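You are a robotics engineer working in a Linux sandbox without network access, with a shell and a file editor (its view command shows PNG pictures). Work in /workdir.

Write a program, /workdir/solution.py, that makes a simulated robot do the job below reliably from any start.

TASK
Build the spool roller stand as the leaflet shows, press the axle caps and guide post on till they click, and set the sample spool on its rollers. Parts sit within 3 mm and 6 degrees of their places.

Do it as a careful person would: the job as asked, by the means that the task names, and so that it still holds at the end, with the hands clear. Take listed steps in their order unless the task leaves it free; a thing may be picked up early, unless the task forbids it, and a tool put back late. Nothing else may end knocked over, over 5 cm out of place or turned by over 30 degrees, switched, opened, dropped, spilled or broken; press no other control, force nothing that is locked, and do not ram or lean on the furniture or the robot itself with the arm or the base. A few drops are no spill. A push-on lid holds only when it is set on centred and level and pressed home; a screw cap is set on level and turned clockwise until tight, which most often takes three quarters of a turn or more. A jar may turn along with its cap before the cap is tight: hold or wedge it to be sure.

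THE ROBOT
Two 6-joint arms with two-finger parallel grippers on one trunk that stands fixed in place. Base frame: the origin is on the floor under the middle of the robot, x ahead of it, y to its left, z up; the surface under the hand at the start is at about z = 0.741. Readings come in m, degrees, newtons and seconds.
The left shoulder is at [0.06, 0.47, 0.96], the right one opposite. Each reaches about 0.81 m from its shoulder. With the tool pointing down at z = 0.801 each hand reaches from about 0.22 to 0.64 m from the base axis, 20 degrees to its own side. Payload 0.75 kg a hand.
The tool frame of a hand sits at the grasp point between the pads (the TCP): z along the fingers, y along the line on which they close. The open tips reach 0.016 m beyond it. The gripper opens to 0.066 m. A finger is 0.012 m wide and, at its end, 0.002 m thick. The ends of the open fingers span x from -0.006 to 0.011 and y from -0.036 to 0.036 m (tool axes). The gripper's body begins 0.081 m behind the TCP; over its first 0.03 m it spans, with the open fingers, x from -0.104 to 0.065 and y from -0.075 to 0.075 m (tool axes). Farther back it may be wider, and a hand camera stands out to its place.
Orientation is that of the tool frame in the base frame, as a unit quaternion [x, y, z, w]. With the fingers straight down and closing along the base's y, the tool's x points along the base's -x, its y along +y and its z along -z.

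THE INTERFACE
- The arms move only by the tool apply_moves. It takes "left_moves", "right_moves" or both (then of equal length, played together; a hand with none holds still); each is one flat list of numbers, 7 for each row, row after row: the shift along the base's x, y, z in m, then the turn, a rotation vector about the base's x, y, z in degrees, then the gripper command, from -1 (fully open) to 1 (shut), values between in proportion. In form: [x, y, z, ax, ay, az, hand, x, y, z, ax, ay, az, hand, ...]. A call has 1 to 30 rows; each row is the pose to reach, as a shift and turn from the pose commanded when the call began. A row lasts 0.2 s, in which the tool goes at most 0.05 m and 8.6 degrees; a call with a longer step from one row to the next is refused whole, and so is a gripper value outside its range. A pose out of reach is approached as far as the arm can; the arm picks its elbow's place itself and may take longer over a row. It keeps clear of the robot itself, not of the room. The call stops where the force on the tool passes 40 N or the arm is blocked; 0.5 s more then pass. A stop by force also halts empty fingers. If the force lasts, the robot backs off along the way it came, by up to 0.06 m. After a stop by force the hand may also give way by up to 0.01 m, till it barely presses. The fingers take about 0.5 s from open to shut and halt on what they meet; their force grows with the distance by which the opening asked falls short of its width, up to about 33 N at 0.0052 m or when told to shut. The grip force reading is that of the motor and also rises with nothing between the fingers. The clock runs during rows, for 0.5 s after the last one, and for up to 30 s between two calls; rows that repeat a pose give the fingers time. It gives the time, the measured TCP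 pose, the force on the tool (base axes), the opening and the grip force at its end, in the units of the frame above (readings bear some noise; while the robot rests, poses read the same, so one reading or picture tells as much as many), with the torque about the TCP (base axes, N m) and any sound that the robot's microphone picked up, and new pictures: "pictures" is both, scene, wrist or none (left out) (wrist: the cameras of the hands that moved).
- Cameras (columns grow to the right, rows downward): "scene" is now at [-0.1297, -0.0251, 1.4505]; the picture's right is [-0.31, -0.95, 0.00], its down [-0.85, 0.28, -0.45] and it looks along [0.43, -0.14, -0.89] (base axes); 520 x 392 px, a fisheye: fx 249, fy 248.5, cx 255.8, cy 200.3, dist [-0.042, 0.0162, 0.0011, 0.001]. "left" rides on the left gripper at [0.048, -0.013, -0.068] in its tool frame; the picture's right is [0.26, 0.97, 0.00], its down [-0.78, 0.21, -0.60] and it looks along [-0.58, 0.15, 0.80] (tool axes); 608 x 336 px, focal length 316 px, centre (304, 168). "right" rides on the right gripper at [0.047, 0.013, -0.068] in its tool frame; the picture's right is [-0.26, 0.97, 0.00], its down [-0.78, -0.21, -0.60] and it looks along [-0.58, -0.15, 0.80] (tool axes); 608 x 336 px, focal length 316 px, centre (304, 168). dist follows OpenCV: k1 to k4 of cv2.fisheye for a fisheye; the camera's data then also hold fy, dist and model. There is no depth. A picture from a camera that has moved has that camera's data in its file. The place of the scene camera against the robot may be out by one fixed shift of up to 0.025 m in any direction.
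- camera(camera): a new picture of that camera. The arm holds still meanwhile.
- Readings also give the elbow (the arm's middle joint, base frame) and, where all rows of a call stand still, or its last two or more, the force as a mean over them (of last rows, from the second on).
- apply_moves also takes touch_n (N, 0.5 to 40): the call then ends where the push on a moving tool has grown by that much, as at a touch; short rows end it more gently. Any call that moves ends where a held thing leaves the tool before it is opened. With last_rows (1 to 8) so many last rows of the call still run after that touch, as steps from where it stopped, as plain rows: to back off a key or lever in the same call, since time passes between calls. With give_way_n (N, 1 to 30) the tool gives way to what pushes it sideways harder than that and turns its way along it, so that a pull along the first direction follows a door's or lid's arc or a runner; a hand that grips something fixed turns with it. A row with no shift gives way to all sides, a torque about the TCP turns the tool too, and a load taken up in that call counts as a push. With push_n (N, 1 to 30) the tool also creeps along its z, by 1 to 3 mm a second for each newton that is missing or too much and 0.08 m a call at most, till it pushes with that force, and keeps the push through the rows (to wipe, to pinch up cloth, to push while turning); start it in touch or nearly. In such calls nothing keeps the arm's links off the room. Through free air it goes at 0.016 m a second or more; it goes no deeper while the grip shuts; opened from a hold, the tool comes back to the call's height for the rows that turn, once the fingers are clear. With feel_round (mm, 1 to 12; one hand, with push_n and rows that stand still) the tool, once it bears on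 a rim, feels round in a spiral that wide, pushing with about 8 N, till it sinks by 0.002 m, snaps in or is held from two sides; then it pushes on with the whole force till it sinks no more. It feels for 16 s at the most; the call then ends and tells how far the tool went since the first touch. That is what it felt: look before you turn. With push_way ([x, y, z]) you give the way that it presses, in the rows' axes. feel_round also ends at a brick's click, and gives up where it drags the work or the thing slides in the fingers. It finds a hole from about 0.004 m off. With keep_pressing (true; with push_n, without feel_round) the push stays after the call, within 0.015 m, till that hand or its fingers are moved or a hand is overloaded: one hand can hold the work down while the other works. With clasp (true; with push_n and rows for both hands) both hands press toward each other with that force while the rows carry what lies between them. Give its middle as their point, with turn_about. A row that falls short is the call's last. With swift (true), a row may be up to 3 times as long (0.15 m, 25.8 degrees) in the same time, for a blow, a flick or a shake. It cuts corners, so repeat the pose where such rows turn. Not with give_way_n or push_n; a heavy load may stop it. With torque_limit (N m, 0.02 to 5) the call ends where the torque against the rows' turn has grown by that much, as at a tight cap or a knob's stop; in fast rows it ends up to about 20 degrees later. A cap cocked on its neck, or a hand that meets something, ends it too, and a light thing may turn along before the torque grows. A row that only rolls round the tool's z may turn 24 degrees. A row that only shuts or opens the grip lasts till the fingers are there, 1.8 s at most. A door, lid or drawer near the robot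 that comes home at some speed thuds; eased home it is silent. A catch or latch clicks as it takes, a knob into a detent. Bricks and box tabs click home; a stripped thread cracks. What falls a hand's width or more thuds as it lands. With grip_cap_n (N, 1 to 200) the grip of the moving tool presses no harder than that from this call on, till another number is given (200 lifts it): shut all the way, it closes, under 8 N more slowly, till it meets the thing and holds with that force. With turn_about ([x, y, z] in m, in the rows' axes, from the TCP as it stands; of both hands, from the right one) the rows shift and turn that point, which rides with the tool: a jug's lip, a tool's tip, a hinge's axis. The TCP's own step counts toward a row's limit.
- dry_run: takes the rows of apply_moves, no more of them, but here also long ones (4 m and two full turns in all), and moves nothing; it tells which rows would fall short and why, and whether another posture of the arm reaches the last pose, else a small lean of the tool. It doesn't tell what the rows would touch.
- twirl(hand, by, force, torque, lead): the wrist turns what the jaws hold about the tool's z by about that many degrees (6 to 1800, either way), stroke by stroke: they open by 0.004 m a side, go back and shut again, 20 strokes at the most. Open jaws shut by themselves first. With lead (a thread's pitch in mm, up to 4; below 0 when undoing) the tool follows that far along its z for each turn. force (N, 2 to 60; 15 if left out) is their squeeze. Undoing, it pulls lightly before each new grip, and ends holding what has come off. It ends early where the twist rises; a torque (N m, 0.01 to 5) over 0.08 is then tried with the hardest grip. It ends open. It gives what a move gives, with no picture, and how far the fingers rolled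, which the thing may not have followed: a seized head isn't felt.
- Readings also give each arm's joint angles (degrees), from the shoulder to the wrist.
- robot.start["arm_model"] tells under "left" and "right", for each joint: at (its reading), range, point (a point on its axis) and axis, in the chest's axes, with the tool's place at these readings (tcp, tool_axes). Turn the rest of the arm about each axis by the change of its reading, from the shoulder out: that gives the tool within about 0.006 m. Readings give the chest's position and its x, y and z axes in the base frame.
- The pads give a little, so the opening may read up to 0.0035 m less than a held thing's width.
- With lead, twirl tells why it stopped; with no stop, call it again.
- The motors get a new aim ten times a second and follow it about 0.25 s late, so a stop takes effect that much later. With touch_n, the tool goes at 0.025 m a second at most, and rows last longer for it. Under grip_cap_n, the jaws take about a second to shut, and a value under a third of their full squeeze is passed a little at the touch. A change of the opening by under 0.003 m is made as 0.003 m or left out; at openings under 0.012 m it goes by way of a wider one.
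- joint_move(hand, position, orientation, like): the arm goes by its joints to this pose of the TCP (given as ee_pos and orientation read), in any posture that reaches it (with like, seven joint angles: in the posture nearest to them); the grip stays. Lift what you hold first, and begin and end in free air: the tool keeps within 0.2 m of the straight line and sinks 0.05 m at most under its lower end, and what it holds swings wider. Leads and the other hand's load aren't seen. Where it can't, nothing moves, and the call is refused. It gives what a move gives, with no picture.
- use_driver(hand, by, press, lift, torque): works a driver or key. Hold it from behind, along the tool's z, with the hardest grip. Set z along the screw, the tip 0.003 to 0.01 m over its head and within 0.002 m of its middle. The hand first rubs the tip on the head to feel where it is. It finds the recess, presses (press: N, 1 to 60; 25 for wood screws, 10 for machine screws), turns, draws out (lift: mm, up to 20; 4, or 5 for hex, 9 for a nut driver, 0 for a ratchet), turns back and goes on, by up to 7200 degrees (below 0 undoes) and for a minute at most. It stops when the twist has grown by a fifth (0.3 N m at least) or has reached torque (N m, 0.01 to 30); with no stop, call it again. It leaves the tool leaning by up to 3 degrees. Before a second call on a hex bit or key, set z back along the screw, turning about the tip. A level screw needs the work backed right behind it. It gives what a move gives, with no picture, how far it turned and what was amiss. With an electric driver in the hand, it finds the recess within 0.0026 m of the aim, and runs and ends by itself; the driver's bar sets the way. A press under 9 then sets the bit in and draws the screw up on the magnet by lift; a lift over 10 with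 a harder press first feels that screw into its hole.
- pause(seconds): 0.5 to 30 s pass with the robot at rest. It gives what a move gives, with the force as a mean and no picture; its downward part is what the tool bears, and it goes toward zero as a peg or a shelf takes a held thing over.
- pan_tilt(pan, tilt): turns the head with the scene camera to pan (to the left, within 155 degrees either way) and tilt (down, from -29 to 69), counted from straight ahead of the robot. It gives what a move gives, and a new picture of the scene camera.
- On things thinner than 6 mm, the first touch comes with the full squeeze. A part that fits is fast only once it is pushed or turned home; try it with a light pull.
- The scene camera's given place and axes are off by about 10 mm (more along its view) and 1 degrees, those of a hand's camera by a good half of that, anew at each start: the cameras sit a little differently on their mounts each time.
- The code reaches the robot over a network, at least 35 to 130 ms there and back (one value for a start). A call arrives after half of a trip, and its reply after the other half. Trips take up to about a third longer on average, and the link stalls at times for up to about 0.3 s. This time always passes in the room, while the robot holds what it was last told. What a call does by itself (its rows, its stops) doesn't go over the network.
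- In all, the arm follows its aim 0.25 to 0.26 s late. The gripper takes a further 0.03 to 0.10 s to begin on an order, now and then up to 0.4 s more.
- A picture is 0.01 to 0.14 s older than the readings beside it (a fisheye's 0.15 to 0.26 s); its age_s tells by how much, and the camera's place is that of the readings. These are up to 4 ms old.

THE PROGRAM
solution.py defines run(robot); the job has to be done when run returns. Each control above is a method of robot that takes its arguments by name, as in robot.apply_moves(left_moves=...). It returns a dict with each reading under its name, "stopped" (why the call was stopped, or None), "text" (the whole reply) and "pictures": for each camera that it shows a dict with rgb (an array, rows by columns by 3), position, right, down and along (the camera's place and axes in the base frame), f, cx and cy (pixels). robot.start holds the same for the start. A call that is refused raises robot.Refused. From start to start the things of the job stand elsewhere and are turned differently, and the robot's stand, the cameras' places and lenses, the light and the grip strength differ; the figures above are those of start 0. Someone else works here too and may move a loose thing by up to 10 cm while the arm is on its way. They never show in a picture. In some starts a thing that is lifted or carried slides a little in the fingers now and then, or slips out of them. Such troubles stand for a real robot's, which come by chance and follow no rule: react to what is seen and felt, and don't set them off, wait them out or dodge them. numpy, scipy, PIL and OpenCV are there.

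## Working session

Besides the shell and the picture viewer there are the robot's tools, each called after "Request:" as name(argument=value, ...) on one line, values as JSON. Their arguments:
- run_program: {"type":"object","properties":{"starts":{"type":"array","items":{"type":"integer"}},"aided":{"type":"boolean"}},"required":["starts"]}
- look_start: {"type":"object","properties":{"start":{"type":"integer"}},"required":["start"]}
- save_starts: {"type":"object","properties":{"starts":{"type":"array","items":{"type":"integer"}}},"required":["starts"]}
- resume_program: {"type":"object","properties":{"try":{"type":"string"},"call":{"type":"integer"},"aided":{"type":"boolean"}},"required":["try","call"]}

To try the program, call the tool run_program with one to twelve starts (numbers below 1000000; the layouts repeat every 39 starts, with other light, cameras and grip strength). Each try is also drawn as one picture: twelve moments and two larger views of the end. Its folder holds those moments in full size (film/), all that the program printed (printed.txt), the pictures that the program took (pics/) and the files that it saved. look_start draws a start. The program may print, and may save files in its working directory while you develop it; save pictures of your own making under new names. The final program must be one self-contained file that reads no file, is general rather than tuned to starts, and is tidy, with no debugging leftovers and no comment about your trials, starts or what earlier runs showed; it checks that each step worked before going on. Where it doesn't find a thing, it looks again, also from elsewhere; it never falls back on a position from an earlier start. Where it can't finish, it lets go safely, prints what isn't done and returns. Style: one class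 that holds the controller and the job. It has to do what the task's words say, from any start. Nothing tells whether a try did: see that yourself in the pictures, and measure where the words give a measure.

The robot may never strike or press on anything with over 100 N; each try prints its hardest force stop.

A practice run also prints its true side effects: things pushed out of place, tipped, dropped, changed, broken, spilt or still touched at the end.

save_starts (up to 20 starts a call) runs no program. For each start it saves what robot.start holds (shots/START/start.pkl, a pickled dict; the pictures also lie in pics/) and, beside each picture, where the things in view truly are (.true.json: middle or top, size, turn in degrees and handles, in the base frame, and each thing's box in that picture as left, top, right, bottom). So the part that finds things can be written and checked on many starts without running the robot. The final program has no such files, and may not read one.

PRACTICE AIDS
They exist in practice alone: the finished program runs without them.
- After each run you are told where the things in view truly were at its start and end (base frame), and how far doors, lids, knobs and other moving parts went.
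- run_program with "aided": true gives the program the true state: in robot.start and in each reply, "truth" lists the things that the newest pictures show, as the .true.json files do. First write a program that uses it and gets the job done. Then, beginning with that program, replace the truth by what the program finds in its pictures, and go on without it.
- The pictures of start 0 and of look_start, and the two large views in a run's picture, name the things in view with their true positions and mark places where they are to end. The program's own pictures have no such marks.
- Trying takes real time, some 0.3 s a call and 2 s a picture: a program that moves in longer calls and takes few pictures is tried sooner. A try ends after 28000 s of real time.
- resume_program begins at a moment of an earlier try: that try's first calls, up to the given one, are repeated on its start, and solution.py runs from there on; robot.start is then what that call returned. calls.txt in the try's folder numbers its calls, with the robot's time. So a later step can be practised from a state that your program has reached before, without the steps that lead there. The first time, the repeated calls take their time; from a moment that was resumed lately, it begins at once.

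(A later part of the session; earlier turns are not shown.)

```bash
cd /workdir && cat src/50_vision.py src/60_plan.py
```

```text
# ---------------------------------------------------------------- seeing

HUES = {'yellow': (30, 64, 0.5), 'orange': (-8, 26, 0.5), 'purple': (255, 315, 0.35),
        'green': (68, 135, 0.4), 'blue': (195, 240, 0.35)}
PALETTE = ['nothing', *HUES, 'black', 'grey', 'steel', 'unseen']
TINTS = {'yellow': (0.5, 0.5, -1.1), 'orange': (1.0, -0.6, -0.5), 'purple': (0.9, -2.1, 1.1),
         'green': (-0.4, 1.1, -0.8), 'blue': (-1.6, 0.0, 1.5), 'black': (-0.15, -0.2, -0.15)}


def make_view(rgb, camera, focal, centre):
    """A pinhole picture, balanced so that the table is white, with the camera's pose."""
    rgb = rgb.astype(np.float32)
    sample = rgb[::4, ::4].reshape(-1, 3)
    greys = sample[np.ptp(sample, axis=1) <= 0.35 * sample.max(1)]
    white = greys[greys.sum(1) >= np.percentile(greys.sum(1), 70)].mean(0) if len(greys) else 255
    rgb /= white + 1
    return Record(rgb=rgb, camera=camera, focal=focal, centre=np.array(centre), hidden=np.zeros(rgb.shape[:2], bool),
                  grain=np.median(np.abs(np.diff(rgb.mean(2)))))


def has_colour(rgb, colour, strictness=1):
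    """Which pixels show one of the parts' colours."""
    hue, saturation, value = np.moveaxis(cv2.cvtColor(np.maximum(rgb, 0), cv2.COLOR_RGB2HSV), -1, 0)
    if colour == 'black':
        return (value < 0.45) & (saturation * value < 0.08)
    low, high, least = HUES[colour]
    return ((hue - low) % 360 < high - low) & (saturation > least * strictness) & (saturation * value > 0.07)


def project(view, points):
    """Pixels and depths of points."""
    local = apply(inv(view.camera), points)
    return local[..., :2] / np.maximum(local[..., 2:], 2 * MM) * view.focal + view.centre, local[..., 2]


def backproject(view, pixel, height):
    """The point at a height that a pixel shows."""
    ray = view.camera[:3, :3] @ np.r_[(np.asarray(pixel) - view.centre) / view.focal, 1]
    return view.camera[:3, 3] + ray * (height - view.camera[2, 3]) / min(ray[2], -0.05)


def render(view, bodies):
    """A picture of (shape, pose) bodies, later ones in front: for each pixel its number in PALETTE."""
    image = np.zeros(view.hidden.shape, np.uint8)
    for shape, T in bodies:
        solids = [(*project(view, apply(T, corners)), paint) for corners, paint in zip(shape.solids, shape.colours)]
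        for pixels, depths, paint in sorted(solids, key=lambda solid: -solid[1].mean()):
            if depths.mean() > 0:
                outline = cv2.convexHull(np.round(pixels * 8).astype(np.int32))
                cv2.fillConvexPoly(image, outline, PALETTE.index(paint), cv2.LINE_8, 3)
    return image


def hollowness(view, T):
    """How unlike its rim the middle of a cap's front looks."""
    rings = np.array([np.insert(polygon(radius), 0, 7, axis=1) for radius in (1, 2, 3, 5.8, 6.6)]) * MM
    pixels = np.float32(project(view, apply(T, rings))[0])
    shades = np.log(0.01 + cv2.remap(cv2.GaussianBlur(view.rgb.mean(2), (0, 0), 1.5), pixels, None, cv2.INTER_LINEAR))
    return np.abs(shades[:3] - np.median(shades[3:])).mean()


def placed(group, T):
    return [(shape, T @ offset) for shape, offset in group]


def grown(mask, pixels):
    disc = cv2.getStructuringElement(cv2.MORPH_ELLIPSE, (2 * pixels + 1,) * 2)
    return cv2.dilate(mask.astype(np.uint8), disc) > 0


def unobstructed(view, points, bodies):
    """Which points lie in the picture with neither a finger nor another thing in front."""
    pixels, depths = project(view, points)
    free = (depths > 0.01) & (pixels > 3).all(1) & (pixels < np.array(view.hidden.shape[::-1]) - 4).all(1)
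    free[free] = ~view.hidden[tuple(np.round(pixels[free, ::-1]).astype(int).T)]
    eye = view.camera[:3, 3]
    rays = unit(points - eye)
    for shape, T in bodies:
        near = free & (norm(np.cross(rays, T[:3, 3] - eye), axis=1) < shape.radius)
        if near.any():
            free[near] = cast(shape, apply(inv(T), eye), apply(inv(T), points[near])) > 0.99
    return free


def visible_edges(view, shape, T, bodies):
    """The edge points of a shape that a view should show, each with the outward direction in the picture."""
    eye = apply(inv(T), view.camera[:3, 3])
    sight = unit(eye - shape.points)
    one, other = (shape.faces * sight).sum(2)
    outline = one * other < 0
    crease = (one > 0.15) & (other > 0.15) & ((shape.faces[0] * shape.faces[1]).sum(1) < 0.85)
    index = np.flatnonzero(outline | crease)
    index = index[unobstructed(view, apply(T, shape.points[index]), bodies)]
    index = index[cast(shape, eye, shape.points[index]) > 0.995]
    points = shape.points[index]
    outward = unit(np.cross(sight[index], shape.runs[index]))
    outward *= np.sign((outward * (shape.faces[0] + shape.faces[1] * outline[:, None])[index]).sum(1) + 1e-9)[:, None]
    pixel = outward * norm(points - eye, axis=1)[:, None] / view.focal
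    outer = outline[index]
    for apart in 1, 3.5:
        outer[outer] = np.isinf(cast(shape, eye, (points + apart * pixel)[outer]))
    outer = np.where(shape.paint[index] == 'blue', other[index] > 0.35, outer)
    here, onward, beside = project(view, apply(T, [points, points + shape.spacing * shape.runs[index], points + pixel]))[0]
    across = unit((onward - here)[:, ::-1] * [1, -1])
    across *= np.sign((across * (beside - here)).sum(1))[:, None]
    size = np.minimum(norm(onward - here, axis=1) / 2, 1) * (shape.paint[index] != 'unseen')
    return Record(points=points, across=across, size=size, outer=outer, paint=shape.paint[index])


def find_edges(view, edges, T, reach):
    """Where the picture shows each edge point, within so many pixels across it, and how much that counts."""
    pixels = project(view, apply(T, edges.points))[0]
    if not len(pixels):
        return pixels, np.zeros(0)
    offsets = np.arange(-reach - 2, reach + 2.1, 0.5)
    grid = (pixels[:, None] + edges.across[:, None] * offsets[:, None]).astype(np.float32)
    lines = cv2.remap(view.rgb, grid[..., 0], grid[..., 1], cv2.INTER_CUBIC, borderMode=cv2.BORDER_REPLICATE)
    drops = lines[:, 2:-4] - lines[:, 4:-2]
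    strength = np.abs(drops.mean(2))
    worth = np.where(edges.outer, 1.0, 0.3 * (reach < 3.5)) * edges.size
    for colour in TINTS.keys() & set(edges.paint):
        own = (edges.paint == colour) & edges.outer
        if own.any():
            inside = has_colour(lines[own], colour, 0.6)[:, :-6] | (colour == 'black')
            strength[own] = (drops[own] @ np.float32(TINTS[colour])) * inside
    strength *= cv2.remap(np.uint8(~view.hidden), grid[:, 3:-3, 0], grid[:, 3:-3, 1], cv2.INTER_NEAREST)
    before, here, after = strength[:, :-2], strength[:, 1:-1], strength[:, 2:]
    offsets = offsets[4:-4]
    peaks = here * (here >= before) * (here >= after)
    best = np.arange(len(peaks)), np.argmax(peaks * np.exp(-0.5 * (offsets / reach) ** 2), axis=1)
    between = (before - after)[best] / ((before - 2 * here + after)[best] - 1e-9)
    found = pixels + edges.across * (offsets[best[1]] + 0.25 * np.clip(between, -1, 1))[:, None]
    return found, worth * (peaks[best] > max(0.025, 4 * view.grain))


def edge_equations(view, edges, T, found):
    """The misfit of edge points in pixels, and its change with a shift and turn of the shape."""
    points = apply(T, edges.points)
    pixels, depths = project(view, points)
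    slope = np.c_[edges.across * view.focal, -(edges.across * (pixels - view.centre)).sum(1)] / depths[:, None]
    slope = slope @ view.camera[:3, :3].T
    return ((pixels - found) * edges.across).sum(1), np.c_[slope, np.cross(points - T[:3, 3], slope)]


def fit(sights, guess, prior, reaches, jolt=np.zeros(6)):
    """Fits one pose to sights: a view, the group of bodies that it shows, and others that may be in the way."""
    T = moved(guess, jolt)
    for reach in reaches:
        matches = []
        for view, group, others in sights:
            for number, (shape, offset) in enumerate(group):
                edges = visible_edges(view, shape, T @ offset, [*others, *placed(group[:number] + group[number + 1:], T)])
                edges.points, edges.own = apply(offset, edges.points), number == 0
                matches.append((view, edges, *find_edges(view, edges, T, reach)))
        worth = np.concatenate([match[3] for match in matches])
        for _ in range(4):
            misfit, rows = map(np.concatenate, zip(*[edge_equations(v, e, T, found) for v, e, found, _ in matches]))
            weights = worth / (1 + (4 * misfit / reach) ** 2) / (reach / 2) ** 2
            information = rows.T @ (rows * weights[:, None])
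            T = moved(T, -np.linalg.solve(information + prior, rows.T @ (weights * misfit) + prior @ gap(guess, T)))
    counted, own = np.hstack([np.outer((1, edges.own), edges.outer * edges.size) for _, edges, _, _ in matches])
    agreeing = (worth > 0) & (np.abs(misfit) < 1)
    support = max(agreeing @ counted / max(counted.sum(), 1), agreeing @ own / (own.sum() + 20))
    return Record(pose=T, information=information, shown=counted.sum(), support=support)


def certainty(spreads, T=np.eye(4), axes=None):
    """The inverse covariance of pose T from three spreads in millimetres and three in degrees.

    They count along the base's axes, or along and about the axes of the given frame.
    """
    rows = np.eye(6)
    if axes is not None:
        rows[:3, 3:] = np.cross(axes[:3, 3] - T[:3, 3], np.eye(3))
        rows = np.kron(np.eye(2), axes[:3, :3].T) @ rows
    rows /= (np.array(spreads) * np.repeat([MM, DEG], 3))[:, None]
    return rows.T @ rows


def search(view, group, poses, reach, seen, painted):
    """Slides each pose over the table by up to so many pixels, till the group's colours best cover the picture's."""
    margin, results = reach + 8, []
    seen = np.pad(seen, margin).astype(np.float32)
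    painted = {colour: np.pad(mask, margin) * seen for colour, mask in painted.items()}
    for T in poses:
        image = render(view, placed(group, T))
        x, y, w, h = cv2.boundingRect(image)
        if w < 2:
            continue
        window = np.s_[y:y + h + 2 * margin, x:x + w + 2 * margin]
        both, either = 0, 1
        for colour, mask in painted.items():
            stamp = np.pad(image[y:y + h, x:x + w] == PALETTE.index(colour), 8)
            common, shown, around = (cv2.matchTemplate(a[window], b.astype(np.float32), cv2.TM_CCORR)
                                     for a, b in ((mask, stamp), (seen, stamp), (mask, grown(stamp, 8))))
            both, either = both + common, either + 0.8 * shown + 0.2 * float(stamp.sum()) + around - common
        _, overlap, _, shift = cv2.minMaxLoc(both / either)
        middle = backproject(view, project(view, T[:3, 3])[0] + shift - reach, T[2, 3])
        results.append(Record(overlap=overlap, pose=pose(middle - T[:3, 3]) @ T))
    return sorted(results, key=lambda result: -result.overlap)


def detect(view, kind, group, rests, table, others):
    """Poses on the table that would explain the patches of a thing's colour in a view, the best first."""
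    colours = TINTS.keys() & {paint for shape, _ in group for paint in shape.colours}
    painted = {colour: has_colour(view.rgb, colour) for colour in colours}
    seen = ~view.hidden & ~grown(render(view, others) == PALETTE.index(kind.colour), 4)
    middle = np.vstack([apply(offset, corners) for shape, offset in group
                        for corners, paint in zip(shape.solids, shape.colours) if paint == kind.colour]).mean(0)
    apart = 40 if kind is BEARING_RACK else 3
    count, patches = cv2.connectedComponents(np.uint8(grown(painted[kind.colour] & seen, apart)))
    patches, results = patches * (painted[kind.colour] & seen), []
    for number, rest in product(np.argsort(-np.bincount(patches.ravel(), minlength=count)[1:])[:12] + 1, rests):
        pixels = np.argwhere(patches == number)[:, ::-1]
        point = backproject(view, pixels.mean(0), table + apply(rest, middle)[2])
        poses = pose(point) @ turns(Z, 36) @ pose(-apply(rest, middle)) @ rest
        areas = [(render(view, placed(group, T)) == PALETTE.index(kind.colour)).sum() for T in poses[::5]]
        if norm(point[:2]) < 0.9 and max(8, 0.25 * min(areas)) < len(pixels) < 2.5 * max(areas):
            found = [result for result in search(view, group, poses, 12 + apart, seen, painted) if result.overlap > 0.4]
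            for _ in range(3):
                results += found[:1]
                found = [result for result in found if norm(gap(result.pose, found[0].pose)[3:]) > 45 * DEG]
    return sorted(results, key=lambda result: -result.overlap)


def solve_offsets(arms, sights):
    """The joint offsets under which all sights show one level base; also their certainty, the base and the misfit."""
    first = sights[0]
    base = twist(forward(first.arm.side, first.reading + first.arm.offset) @ first.base)
    guess = np.r_[arms[0].offset, arms[1].offset, base[[0, 1, 2, 5]]]
    prior, state = block_diag(arms[0].sureness, arms[1].sureness, np.zeros((4, 4))), guess.copy()
    for round_ in range(8):
        base, normal, pull, misfits = pose(state[12:15], Z * state[15]), prior.copy(), prior @ (state - guess), []
        for sight in sights:
            side, columns = sight.arm.side, np.arange(6) + 6 * HANDS.index(sight.arm.side)
            q, rows = sight.reading + state[columns], np.zeros((6, 16))
            error = gap(base, forward(side, q) @ sight.base)
            rows[:, columns], rows[:, 12:] = jacobian(side, q, base[:3, 3]), -np.eye(6)[:, [0, 1, 2, 5]]
            weight = inv(inv(sight.information) + inv(certainty((0.3, 0.3, 0.3, 0.15, 0.15, 0.15))))
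            weight /= 1 + (round_ > 2) * error @ weight @ error / 30
            normal, pull = normal + rows.T @ weight @ rows, pull + rows.T @ weight @ error
            misfits.append(norm(error[:2]))
        state -= np.linalg.solve(normal, pull)
    spread = inv(normal)
    return state[:12].reshape(2, 6), [inv(spread[k:k + 6, k:k + 6]) for k in (0, 6)], base, np.percentile(misfits, 70)


# ---------------------------------------------------------------- planning

BACK_OFF = pose(-Z * 45 * MM)
LIFT = Z * 32 * MM
RUN_UP = 8 * MM
HOLD_DOWN, TABLE_GRIP = 24, 11


def hand_bodies(tool, opening):
    return [(shape, tool) for shape in hand_shapes(opening)]


def is_clear(side, tool, opening, obstacles, table, margin=0.5 * MM, loads=()):
    """Whether hand, forearm and loads keep a margin from the table and from (shape, pose) obstacles."""
    bodies = hand_bodies(tool, opening) + [(shape, tool @ T) for shape, T in loads]
    if min(apply(T, shape.corners)[:, 2].min() for shape, T in bodies) < table + margin:
        return False
    forearm = np.linspace(*chain(side, inverse(side, tool))[2:4, :3, 3], 12)
    return not any(any(collide(shape, T, other, U, margin) for shape, T in bodies)
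                   or touches(other, apply(inv(U), forearm), 45 * MM) for other, U in obstacles)


def make_station(kind, poses, way_out, table, obstacles, seat=()):
    """A place where a thing is gripped or let go in any of these poses, with the strain of each hand and grip.

    The bodies of the seat may touch the thing, but not the hand.
    """
    tools = poses @ np.array([grip.tool for grip in kind.grips])[:, None]
    upright = tools[..., 2, 2] < -0.5
    way = np.array([tools[upright], tools[upright] @ BACK_OFF, pose(way_out) @ tools[upright]])
    costs = np.full((2,) + upright.shape, np.inf)
    costs[:, upright] = [strain(side, way).max(0) for side in HANDS]
    return Record(kind=kind, poses=poses, way_out=way_out, table=table, obstacles=obstacles, seat=list(seat),
                  costs=costs, checked=np.zeros(costs.shape, bool))


def serves(side, grip, T, station):
    """Whether the hand gets to and from a thing at pose T, both empty and with the thing."""
    tool, shape, bodies = T @ grip.tool, station.kind.shape, station.seat + station.obstacles
    carried = [pose(station.way_out * share) @ tool for share in (1, 0.5)]
    loads = [(shape, inv(grip.tool))] if station.way_out.any() else []
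    return (is_clear(side, carried[0], grip.opening, station.obstacles, station.table, 4 * MM, loads)
            and all(is_clear(side, U, grip.opening, bodies + [(shape, T)], station.table) for U in (tool, tool @ BACK_OFF))
            and all(is_clear(side, U, grip.opening, bodies, station.table) for U in carried))


def grip_costs(*stations):
    """For each hand and grip, the least cost of serving all stations that is not ruled out yet."""
    return sum(station.costs.min(2) for station in stations) + [grip.cost for grip in stations[0].kind.grips]


def choose_grip(*stations, limit=np.inf):
    """The best hand and grip that serve all stations, with the thing's pose at each; or None."""
    while True:
        costs = grip_costs(*stations)
        hand, number = np.unravel_index(costs.argmin(), costs.shape)
        plan = Record(cost=costs.min(), side=HANDS[hand], grip=stations[0].kind.grips[number], poses=[])
        if not plan.cost < limit:
            return None
        for station in stations:
            choice = hand, number, station.costs[hand, number].argmin()
            plan.poses.append(station.poses[choice[2]])
            if not (station.checked[choice] or serves(plan.side, plan.grip, plan.poses[-1], station)):
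                station.costs[choice] = np.inf
                break
            station.checked[choice] = True
        else:
            return plan


def choose_touch(side, grips, base, obstacles, table, other_hand=()):
    """The easiest of these grips on the stand that a hand has room for, or None."""
    plans = [Record(side=side, grip=grip, way=base @ grip.tool @ np.array([np.eye(4), BACK_OFF])) for grip in grips]
    for plan in plans:
        plan.cost = strain(side, plan.way).max() - 2 * (1 + plan.way[0, 2, 2]) + plan.grip.cost
    return next((plan for plan in sorted(plans, key=lambda plan: plan.cost) if plan.cost < np.inf
                 and all(is_clear(side, T, plan.grip.opening, other_hand, 0, 6 * MM)
                         and is_clear(side, T, plan.grip.opening, obstacles, table) for T in plan.way)), None)


def thrust(step, base, pusher):
    """The most newtons with which one hand can push a step's part while the other holds the base down."""
    line = apply(base, step.seat[:3, 3]), base[:3, :3] @ step.way
    return min(strength(pusher, *line), strength(HANDS[pusher == 'left'], *line) + TABLE_GRIP)


def overhang(outline, point):
    """How far a point lies outside the convex hull of an outline, seen from above."""
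    return max(0, -cv2.pointPolygonTest(cv2.convexHull(np.float32(outline[:, :2])), point[:2].tolist(), True))


def slideway(start, goal, obstacles):
    """Poses along which the base slides past all obstacles, turning all along, early or late; or None."""
    step = gap(start, goal)
    count = 2 + int(max(norm(step[:3]) / (20 * MM), norm(step[3:]) / (12 * DEG)))
    even, early, late = np.linspace(0, 1, count), *np.clip(np.linspace((0, -1), (2, 1), 2 * count), 0, 1).T
    for shares in (even, even), (early, late), (late, early):
        way = [moved(start, step * np.repeat(share, 3)) for share in zip(*shares)][1:]
        if not any(collide(BASE.shape, T, shape, U, 2 * MM) for T in way for shape, U in obstacles):
            return way
    return None


def free_spots(kind, outline, obstacles, table, pitch, yaws):
    """The poses in which a thing stands apart from all obstacles, with its middle inside an outline."""
    def cells(points):
        return np.clip(points[..., :2] / (2 * MM) + 600, 0, 1199).astype(np.int32)

    inside, taken = np.zeros((2, 1200, 1200), np.uint8)
    cv2.fillConvexPoly(inside, cv2.convexHull(cells(outline)), 1)
    for shape, T in obstacles:
        cv2.fillConvexPoly(taken, cv2.convexHull(cells(apply(T, shape.corners))), 1)
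    firm, free = ~grown(1 - inside, 4).T, ~grown(taken, 5).T
    middles = np.array([(x, y, table) for x, y in product(np.arange(-1, 1, pitch), repeat=2)])
    poses = np.array([pose(middle) @ yaws @ kind.rests[0]
                      for middle in middles[firm[tuple(cells(middles).T)]]]).reshape(-1, 4, 4)
    rim = np.array(list(product(*np.linspace(kind.shape.low, kind.shape.high, 7).T)))
    return np.array([T for T in poses if free[tuple(cells(apply(T, rim)).T)].all()])
```

```bash
cd /workdir && cat src/70_control.py src/72_look.py
```

```text
# ---------------------------------------------------------------- the controller and the job

OPEN = 66
PLATE = 3.6 * MM
PARKED = {side: at(330, y, 1040, Y * 180) for side, y in zip(HANDS, (420, -420))}
ON_TABLE = certainty((20, 20, 0.3, 0.15, 0.15, 10))
ANYHOW = certainty((30, 30, 30, 5, 5, 10))
IN_PLACE = certainty((3, 3, 0.4, 0.2, 0.2, 3))
SLID = certainty((1, 1, 0.01, 0.01, 0.01, 1))
BETWEEN_HANDS = certainty((0.4, 0.4, 0.3, 0.2, 0.2, 0.2))


class Builder:
    """Moves the arms, keeps track of the things on the table and works through the leaflet."""

    def __init__(self, robot):
        self.robot, self.table, self.things, self.fence = robot, 0.741, [], [(TRUNK, np.eye(4))]
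        self.base, self.parts, self.outline, self.done, self.clicked = None, [], None, 0, False
        self.arms = {}
        for side in HANDS:
            picture = robot.start['pictures'][side]
            camera = frame(picture['position'], np.array(picture['along']), picture['down'])
            self.arms[side] = Record(
                side=side, mount=inv(forward(side, read_joints(side, robot.start))) @ camera, pose=np.eye(4),
                offset=np.zeros(6), sureness=np.diag(np.radians([1, 0.4, 0.6, 2, 1.5, 3]) ** -2),
                bias=np.zeros(6), drag=np.zeros(6), lessons=0, push=np.zeros(6), opening=OPEN,
                load=None, engaged=False)
        self.read(robot.start)

    # ------------------------------------------------------------ moving

    def other(self, arm):
        return self.arms[HANDS[arm.side == 'left']]

    def listen(self, reply):
        self.clicked |= 'snap' in reply['text'] or 'click' in reply['text']
        return reply

    def read(self, reply):
        self.reply = self.listen(reply)
        for side, arm in self.arms.items():
            before, arm.q = arm.pose, read_joints(side, reply) + arm.offset
            arm.pose, arm.width = forward(side, arm.q), reply[side + '_grip_width']
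            if arm.load:
                self.shift(arm.load, arm.pose @ inv(before) @ arm.load.pose)

    def command(self, arm, q, way):
        """The motor angles that bring the soft joints to q against weight, friction and the wanted push."""
        push = arm.push + wrench(Z * (arm.load.kind.weight if arm.load else 0))
        return q - arm.offset + lead(arm.side, q, push) + arm.bias + way * (friction(arm.side, q) + arm.drag)

    def aim_at(self, arm, aim):
        """Sends the motors to these angles outright, which is more exact than by rows."""
        T = forward(arm.side, aim)
        self.read(self.robot.joint_move(hand=arm.side, position=T[:3, 3].tolist(),
                                        orientation=Rotation.from_matrix(T[:3, :3]).as_quat().tolist(),
                                        like=self.reply[arm.side + '_joint angles']))
        arm.aim = aim

    def anchor(self, arm):
        """Tells an arm to stay where it is, so that later rows start from a known command."""
        arm.push = np.zeros(6)
        self.aim_at(arm, self.command(arm, arm.q, 0))

    def heed_stop(self, arm):
        stopped = self.reply['stopped']
        if stopped:
            self.anchor(arm)
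            self.anchor(self.other(arm))
            raise RuntimeError(stopped)

    def send(self, arm, path):
        """Plays motor angles, a row each."""
        for first in range(0, len(path), 30):
            aims = path[first:first + 30]
            steps = np.array([gap(forward(arm.side, arm.aim), forward(arm.side, aim)) for aim in aims])
            rows = np.c_[steps[:, :3], steps[:, 3:] / DEG, np.full(len(aims), 1 - 2 * arm.opening / OPEN)]
            self.read(self.robot.apply_moves(**{arm.side + '_moves': rows.ravel().tolist()}))
            arm.aim = aims[-1]
            self.heed_stop(arm)

    def hop(self, arm, aim):
        """Makes a short move."""
        try:
            self.aim_at(arm, aim)
            self.heed_stop(arm)
        except self.robot.Refused:
            self.send(arm, np.linspace(arm.aim, aim, 4 + int(row_count(arm.side, arm.aim, aim)))[1:])

    def drive(self, arm, q, free=True):
        """Moves an arm straight to joint angles. In free air, what it misses by teaches its bias and drag."""
        way = np.sign(q - arm.q) * (abs(q - arm.q) > 0.03 * DEG)
        first, last = self.command(arm, arm.q, way), self.command(arm, q, way)
        rows = row_count(arm.side, first, last)
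        if rows > 0.1 and abs(first - arm.aim).max() > 0.5 * DEG:
            self.hop(arm, first)
        if rows < 0.5:
            self.hop(arm, last)
        else:
            shares = (1 - np.cos(np.linspace(0, np.pi, 3 + int(1.6 * rows)))) / 2
            self.send(arm, first + np.outer(shares[1:], last - first))
            arm.lessons = 0
        if free:
            arm.lessons += 1
            miss = np.clip(q - arm.q, -0.5 * DEG, 0.5 * DEG) / (min(arm.lessons + 3, 9) if rows < 0.5 else 9)
            arm.bias += miss * abs(way)
            arm.drag += 0.6 * miss * way

    def joints_for(self, arm, T, focus):
        """Joint angles for a tool pose. A slight change is made without the elbow, and is exact at the focus."""
        q = inverse(arm.side, T)
        if abs(q[2] - arm.q[2]) < 0.8 * DEG:
            rows = jacobian(arm.side, q, focus) * np.repeat([1, 0.03], 3)[:, None]
            q += (arm.q[2] - q[2]) * np.insert(-np.linalg.pinv(np.delete(rows, 2, 1)) @ rows[:, 2], 2, 1)
        return q

    def glide(self, arm, T, stride=15 * MM, within=np.inf, focus=None, free=True):
        """Moves the tool along a line in strides, then corrects till the focus is within so much of its place."""
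        focus = apply(T, FINGERTIPS) if focus is None else focus
        start, step = arm.pose, gap(arm.pose, T)
        for share in np.linspace(0, 1, 2 + int(norm(step[:3]) / stride))[1:]:
            U = moved(start, step * share)
            self.drive(arm, self.joints_for(arm, U, focus), free)
        for attempt in range(12):
            if norm(apply(arm.pose @ inv(T), focus) - focus) < within * (1 + attempt / 10):
                break
            self.drive(arm, self.joints_for(arm, T, focus), free)

    def route(self, arm, goal, margin=15 * MM):
        """Joint angles along the lowest way to a tool pose that keeps a margin from everything, or None."""
        loads = placed(self.group(arm.load), inv(arm.pose) @ arm.load.pose) if arm.load else []
        obstacles = self.bodies(arm.load) + self.fence + self.hand(self.other(arm))
        ends = np.array([apply(T, FINGERTIPS) for T in (arm.pose, goal)])
        for swerve, height in product((0, 0.04), (0, 0.08, 0.11, 0.15, 0.2, 0.26, 0.32)):
            knots = [arm.q, inverse(arm.side, goal)]
            for T in arm.pose, goal:
                rise = self.table + height - T[2, 3]
                if rise > 0:
                    home, apart = unit(np.array([SHOULDER[arm.side] - T[:3, 3], (T - self.other(arm).pose)[:3, 3]]))
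                    above = pose(rise * Z + (0.25 * rise * home + swerve * apart) * [1, 1, 0]) @ T
                    knots.insert(-1, np.clip(inverse(arm.side, above), JOINT_LOW, JOINT_HIGH))
            tools = (forward(arm.side, q) for a, b in zip(knots, knots[1:])
                     for q in np.linspace(a, b, 2 + int(2 * row_count(arm.side, a, b)))[1:])
            if all(is_clear(arm.side, T, round(arm.width / MM), obstacles, self.table,
                            min(margin, 0.2 * norm(ends - apply(T, FINGERTIPS), axis=1).min()), loads) for T in tools):
                return knots[1:]
        return None

    def travel(self, arm, goal):
        knots = self.route(arm, goal)
        if knots is None:
            self.glide(arm, pose(LIFT) @ arm.pose)
            knots = self.route(arm, goal) or self.route(arm, goal, 7 * MM) or self.route(arm, goal, 2 * MM)
        if knots is None:
            raise RuntimeError('there is no free way for the hand')
        for q in knots:
            self.drive(arm, q)

    def park(self, arm):
        """Takes an arm out of the way, after the other one if that one hems it in."""
        other = self.other(arm)
        if norm(gap(arm.pose, PARKED[arm.side])) > 0.05:
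            if not other.engaged and not self.route(arm, PARKED[arm.side]):
                self.travel(other, PARKED[other.side])
            self.travel(arm, PARKED[arm.side])

    def set_fingers(self, arm, opening):
        """Opens the fingers to so many millimetres; 0 grips."""
        if opening != arm.opening:
            arm.opening = opening
            self.send(arm, [arm.aim] * 3)

    # ------------------------------------------------------------ what lies where

    def add(self, kind, T=np.eye(4), on=None):
        """Notes a thing, along with what a rack of its kind holds. It counts as lost until it is seen."""
        thing = Record(number=len(self.things), kind=kind, pose=T, on=on, lost=on is None, presses=0)
        self.things.append(thing)
        for rider, offset in kind.holds:
            self.add(rider, T @ offset, thing)
        return thing

    def family(self, thing):
        return [thing] + [rider for rider in self.things if rider.on is thing]

    def shift(self, thing, T):
        change = nudge(twist(T)) @ inv(thing.pose)
        for member in self.family(thing):
            member.pose = change @ member.pose

    def group(self, thing):
        """The shapes of a thing and of what lies on it, with their poses in its frame."""
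        return [(member.kind.shape, inv(thing.pose) @ member.pose) for member in self.family(thing)]

    def bodies(self, *but):
        """Shape and pose of every thing whose place is known, but for these and what lies on them."""
        return [(thing.kind.shape, thing.pose) for thing in self.things
                if not (thing.on or thing).lost and thing not in but and not (thing.on and thing.on in but)]

    def hand(self, arm):
        return hand_bodies(arm.pose, round(arm.width / MM))

    # ------------------------------------------------------------ looking

    def look(self, arm):
        picture = self.listen(self.robot.camera(camera=arm.side))['pictures'][arm.side]
        view = make_view(picture['rgb'], arm.pose @ arm.mount, picture['f'], (picture['cx'] - 0.5, picture['cy'] - 0.5))
        view.fingers, view.q, view.hand = finger_shape(round(arm.width / MM, 1)), arm.q, self.hand(self.other(arm))
        view.hidden = grown(render(view, [(view.fingers, arm.pose)]), 3)
        return view

    def match(self, thing, views, guess, prior, reaches=(16, 12, 8, 5, 3, 2), jolt=np.zeros(6)):
        """Fits a thing and what lies on it to views, with everything else in the way."""
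        sights = [(view, self.group(thing), self.bodies(thing) + view.hand) for view in views]
        return fit(sights, guess, prior, reaches, jolt)

    def viewpoints(self, arm, point, distance):
        """Tool poses whose camera sees a point between the fingertips from about so far, and their costs."""
        eye = frame(arm.mount[:3, 3], FINGERTIPS - arm.mount[:3, 3], Y)
        tools, costs = [], []
        for tilt, scale in product((8, 22, 36, 50, 60), (1, 1.25, 1.6, 2.1, 2.8)):
            eyes = turns(Z, 12)[:, None] @ at(turn=Y * (180 - tilt)) @ pose(-Z * distance * scale) @ turns(Z, 12)
            tools.append(pose(point) @ eyes.reshape(-1, 4, 4) @ inv(eye))
            costs.append(0.5 * strain(arm.side, tools[-1]) + ((tilt - 25) / 40) ** 2 + 2 * (scale - 1))
        return np.vstack(tools), np.concatenate(costs)

    def go_first(self, arm, point, tools, costs, obstacles=()):
        """Travels to the cheapest viewpoint with room around it and a free line of sight; tells whether it did."""
        solid = self.bodies() + self.fence + self.hand(self.other(arm)) + list(obstacles)
        screens = [(shape, inv(T)) for shape, T in solid if not engulfs(shape, T, point, 10 * MM)]
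        for T in tools[np.argsort(costs)[:min(400, np.isfinite(costs).sum())]]:
            eye = apply(T, arm.mount[:3, 3])
            if (all(cast(shape, apply(U, eye), apply(U, [point])) > 1 for shape, U in screens)
                    and is_clear(arm.side, T, OPEN, solid, self.table, 25 * MM) and self.route(arm, T)):
                self.travel(arm, T)
                self.set_fingers(arm, OPEN)
                return True
        return False

    def view_of(self, point, distance, sides=(0 * Z,), obstacles=()):
        """A view of a point by whichever free hand gets the better one, if possible from one of these sides."""
        options = []
        for arm in [arm for arm in self.arms.values() if not arm.load]:
            tools, costs = self.viewpoints(arm, point, distance)
            costs += 0.1 * norm(inverse(arm.side, tools) - arm.q, axis=1)
            costs -= 6 * (unit((tools @ arm.mount)[:, :3, 3] - point) @ unit(np.atleast_2d(sides)).T).max(1)
            options.append((arm, tools, costs))
        for arm, tools, costs in sorted(options, key=lambda option: option[2].min()):
            if not self.other(arm).load:
                self.park(self.other(arm))
            if self.go_first(arm, point, tools, costs, obstacles):
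                return self.look(arm)
        raise RuntimeError('no camera gets a view of the place')

    def overviews(self):
        """Views from high up: the middle of the table first, then its sides, then all from other angles."""
        for toward, y in product((Z, Z + 0.5 * Y, Z - 0.5 * Y), (0.14, -0.14, 0.42, -0.42)):
            yield self.view_of(np.array([0.42 - 0.1 * abs(y), y, self.table]), 0.42, toward)

    def sightings(self, thing, view, prior=ON_TABLE, rests=1):
        """The fits of a thing to the patches of its colour in a view, the most convincing first."""
        guesses = detect(view, thing.kind, self.group(thing), thing.kind.rests[:rests], self.table,
                         self.bodies(thing) + view.hand)
        guesses = [guess for guess in guesses if not any(engulfs(*body, guess.pose[:3, 3], MM) for body in self.fence)]
        fits = []
        for guess in guesses[:9]:
            middle = guess.pose[:3, 3]
            if any(engulfs(*body, np.r_[middle[:2], self.table + PLATE], MM) for body in self.bodies(thing)):
                middle[:] = backproject(view, project(view, middle)[0], middle[2] + PLATE)
            found = self.match(thing, [view], guess.pose, prior)
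            found.merit = found.support * found.shown ** 0.25 * guess.overlap ** 0.5
            if found.support > 0.5 and found.shown > 12:
                fits.append(found)
        return sorted(fits, key=lambda found: -found.merit)

    def find(self, thing, views, rests=1):
        """Looks for a thing in views, and takes a sighting for true once a second, closer view bears it out."""
        thing.on, thing.lost, tried = None, True, []
        for view in views:
            for sighting in self.sightings(thing, view, rests=rests):
                point = sighting.pose[:3, 3]
                if sum(norm(point - other) < 15 * MM for other in tried) > 3 * (sighting.support > 0.8):
                    continue
                tried.append(point)
                closer = self.view_of(point, 0.13 + 1.2 * thing.kind.shape.radius, view.camera[:3, 3] - point)
                fits = [self.match(thing, [closer], sighting.pose, ON_TABLE), *self.sightings(thing, closer, rests=rests)]
                for found in sorted(fits, key=lambda found: -found.support * found.shown ** 0.25):
                    if found.support > 0.6 and found.shown > 15 and norm(found.pose[:3, 3] - point) < 15 * MM:
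                        self.shift(thing, found.pose)
                        thing.lost = False
                        return self.find_hole(thing) if thing.kind is CAP else None
        raise RuntimeError(f'the {thing.kind.name} is nowhere to be seen')

    def find_hole(self, cap):
        """Looks at those ends of a cap that do not face the table, and notes the open one as its front."""
        merits = []
        for _ in range(2):
            cap.pose = cap.pose @ at(turn=Z * 180)
            merits.append(0.1)
            if cap.pose[2, 0] > -0.5:
                view = self.view_of(cap.pose[:3, 3], 0.14, cap.pose[:3, 0] + 0.3 * Z)
                self.recheck(cap, [view])
                merits[-1] = hollowness(view, cap.pose)
                print('dbg hole', round(merits[-1], 3), unit(apply(inv(cap.pose), view.camera[:3, 3]))[0].round(2), round(twist(cap.pose)[5] / DEG))
        if merits[0] > merits[1]:
            cap.pose = cap.pose @ at(turn=Z * 180)

    def empty_seats(self, kind):
        """The free seats for a kind of part, on the racks and on the base."""
        seats = [(rack, seat) for rack in self.things for held, seat in rack.kind.holds if held is kind]
        seats += [(self.base, step.seat) for step in STEPS if step.kind is kind]
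        return [(holder, seat) for holder, seat in seats
                if all(norm((rider.pose - holder.pose @ seat)[:3, 3]) > 8 * MM for rider in self.family(holder))]

    def lies_in(self, thing, holder, seat, focus=0 * X):
        """Looks at a seat from two sides or more. If the thing is about there, notes just how it lies."""
        outward, views = X * np.sign(apply(seat, focus)[0]), []
        thing.on, thing.pose = holder, holder.pose @ seat
        slack = certainty((8 if thing.kind is AXLE else 2, 2, 2, 4, 4, 4), thing.pose, thing.pose @ pose(-focus))
        for toward in Y + 0.6 * outward, -Y + 0.6 * outward, outward:
            view = self.view_of(apply(thing.pose, focus), 0.15 + thing.kind.shape.radius,
                                holder.pose[:3, :3] @ (Z + 0.8 * toward))
            if not (self.tie(view, holder) if views else self.recheck(holder, [view])):
                raise RuntimeError(f'the {holder.kind.name} does not show where it should be')
            views.append(view)
            found = len(views) > 1 and self.recheck(thing, views[-2:], slack)
            if found and (found.support > 0.62 or thing.kind is not CAP):
                thing.lost = False
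                return True
        thing.on, thing.lost = None, True
        return False

    def refind(self, thing):
        """Looks for a thing that is not where it was: in the seats below it, around that place, then everywhere."""
        thing.on, thing.lost = None, True
        point = np.r_[thing.pose[:2, 3], self.table]
        for holder, seat in self.empty_seats(thing.kind):
            if norm((holder.pose @ seat)[:2, 3] - point[:2]) < 40 * MM and self.lies_in(thing, holder, seat):
                return
        nearby = (self.view_of(point, 0.3, toward) for toward in (Z, Z - 0.6 * X))
        self.find(thing, (view for views in (nearby, self.overviews()) for view in views), rests=None)

    def calibrate_camera(self, arm):
        """Finds how the camera sits on the hand from its pictures of the fingers."""
        sights = []
        for opening in 20, 44, OPEN:
            self.set_fingers(arm, opening)
            view = self.look(arm)
            view.camera, view.hidden = arm.mount, np.zeros_like(view.hidden)
            sights.append((view, [(view.fingers, np.eye(4))], []))
        found = fit(sights, np.eye(4), certainty((5, 5, 5, 0.6, 0.6, 0.6)), (50, 40, 30, 20, 12, 8, 4, 2, 2))
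        arm.mount = inv(found.pose) @ arm.mount

    def circle_base(self, arm, distance, height, count):
        """Sees the base from postures as unlike as can be, with the fingertips above a height."""
        self.park(self.other(arm))
        point, seen = self.base.pose[:3, 3], []
        tools, costs = self.viewpoints(arm, point, distance)
        costs[(tools[:, 2, 3] < self.table + height) | (tools[:, 2, 2] > -0.65)] = np.inf
        joints, novelty = inverse(arm.side, tools) * [2, 2, 2, 1, 2, 0.5], np.full(len(tools), 2.0)
        for _ in range(count):
            if self.go_first(arm, point, tools, costs - 2 * novelty):
                novelty = np.minimum(novelty, norm(joints - arm.q * [2, 2, 2, 1, 2, 0.5], axis=1))
                for found in self.sightings(self.base, self.look(arm), ANYHOW)[:1]:
                    if found.support > 0.8:
                        seen.append(Record(arm=arm, reading=arm.q - arm.offset, base=inv(arm.pose) @ found.pose,
                                           information=found.information))
        return seen

    def calibrate_arms(self, distance, height, count):
        """Finds the joints' offsets and the table's height that make all views of the base agree."""
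        for _ in range(3):
            seen = [sight for arm in self.arms.values() for sight in self.circle_base(arm, distance, height, count)]
            if len(seen) >= count:
                offsets, sureness, base, misfit = solve_offsets(list(self.arms.values()), seen)
                if misfit < 1.8 * MM:
                    for arm, offset, sure in zip(self.arms.values(), offsets, sureness):
                        arm.offset, arm.sureness = offset, sure
                    for thing in self.things:
                        thing.pose = pose(Z * (base[2, 3] - self.table)) @ thing.pose
                    self.table = base[2, 3]
                    self.shift(self.base, base)
                    self.read(self.reply)
                    return
            self.find_base()
        raise RuntimeError('the views of the base do not agree')

    def find_base(self):
        for view in self.overviews():
            for found in self.sightings(self.base, view, ANYHOW):
                if found.support > 0.8 and found.shown > 100:
                    self.shift(self.base, found.pose)
                    self.base.lost = False
                    return
        raise RuntimeError('the base is nowhere to be seen')

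    def survey(self):
        """Calibrates cameras and arms, and finds the whole kit."""
        del self.things[:], self.fence[1:]
        for arm in self.arms.values():
            self.anchor(arm)
            self.park(arm)
            self.calibrate_camera(arm)
        self.base = self.add(BASE)
        self.find_base()
        self.calibrate_arms(0.29, 0.19, 6)
        views = tee(self.overviews(), 5)
        axle_rack, bearing_rack = self.add(AXLE_RACK), self.add(BEARING_RACK)
        self.find(axle_rack, views[0])
        self.find(bearing_rack, views[1])
        behind = frame(Z * self.table + self.base.pose[:3, 3] * [1, 1, 0], Z,
                       np.cross(Z, axle_rack.pose[:3, 3] - bearing_rack.pose[:3, 3]))
        depth = max(apply(inv(behind) @ T, shape.corners)[:, 1].max() for shape, T in self.bodies())
        self.fence.append((LEAFLET, behind @ pose(Y * (depth + 5 * MM))))
        for kind, stream in zip((POST, CAP, CAP), views[2:]):
            self.find(self.add(kind), stream)
        self.outline = np.vstack([apply(T, shape.corners) for shape, T in self.bodies()])
        for step in STEPS:
            self.parts.append(next(thing for thing in self.things if thing.kind is step.kind and thing not in self.parts))
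```

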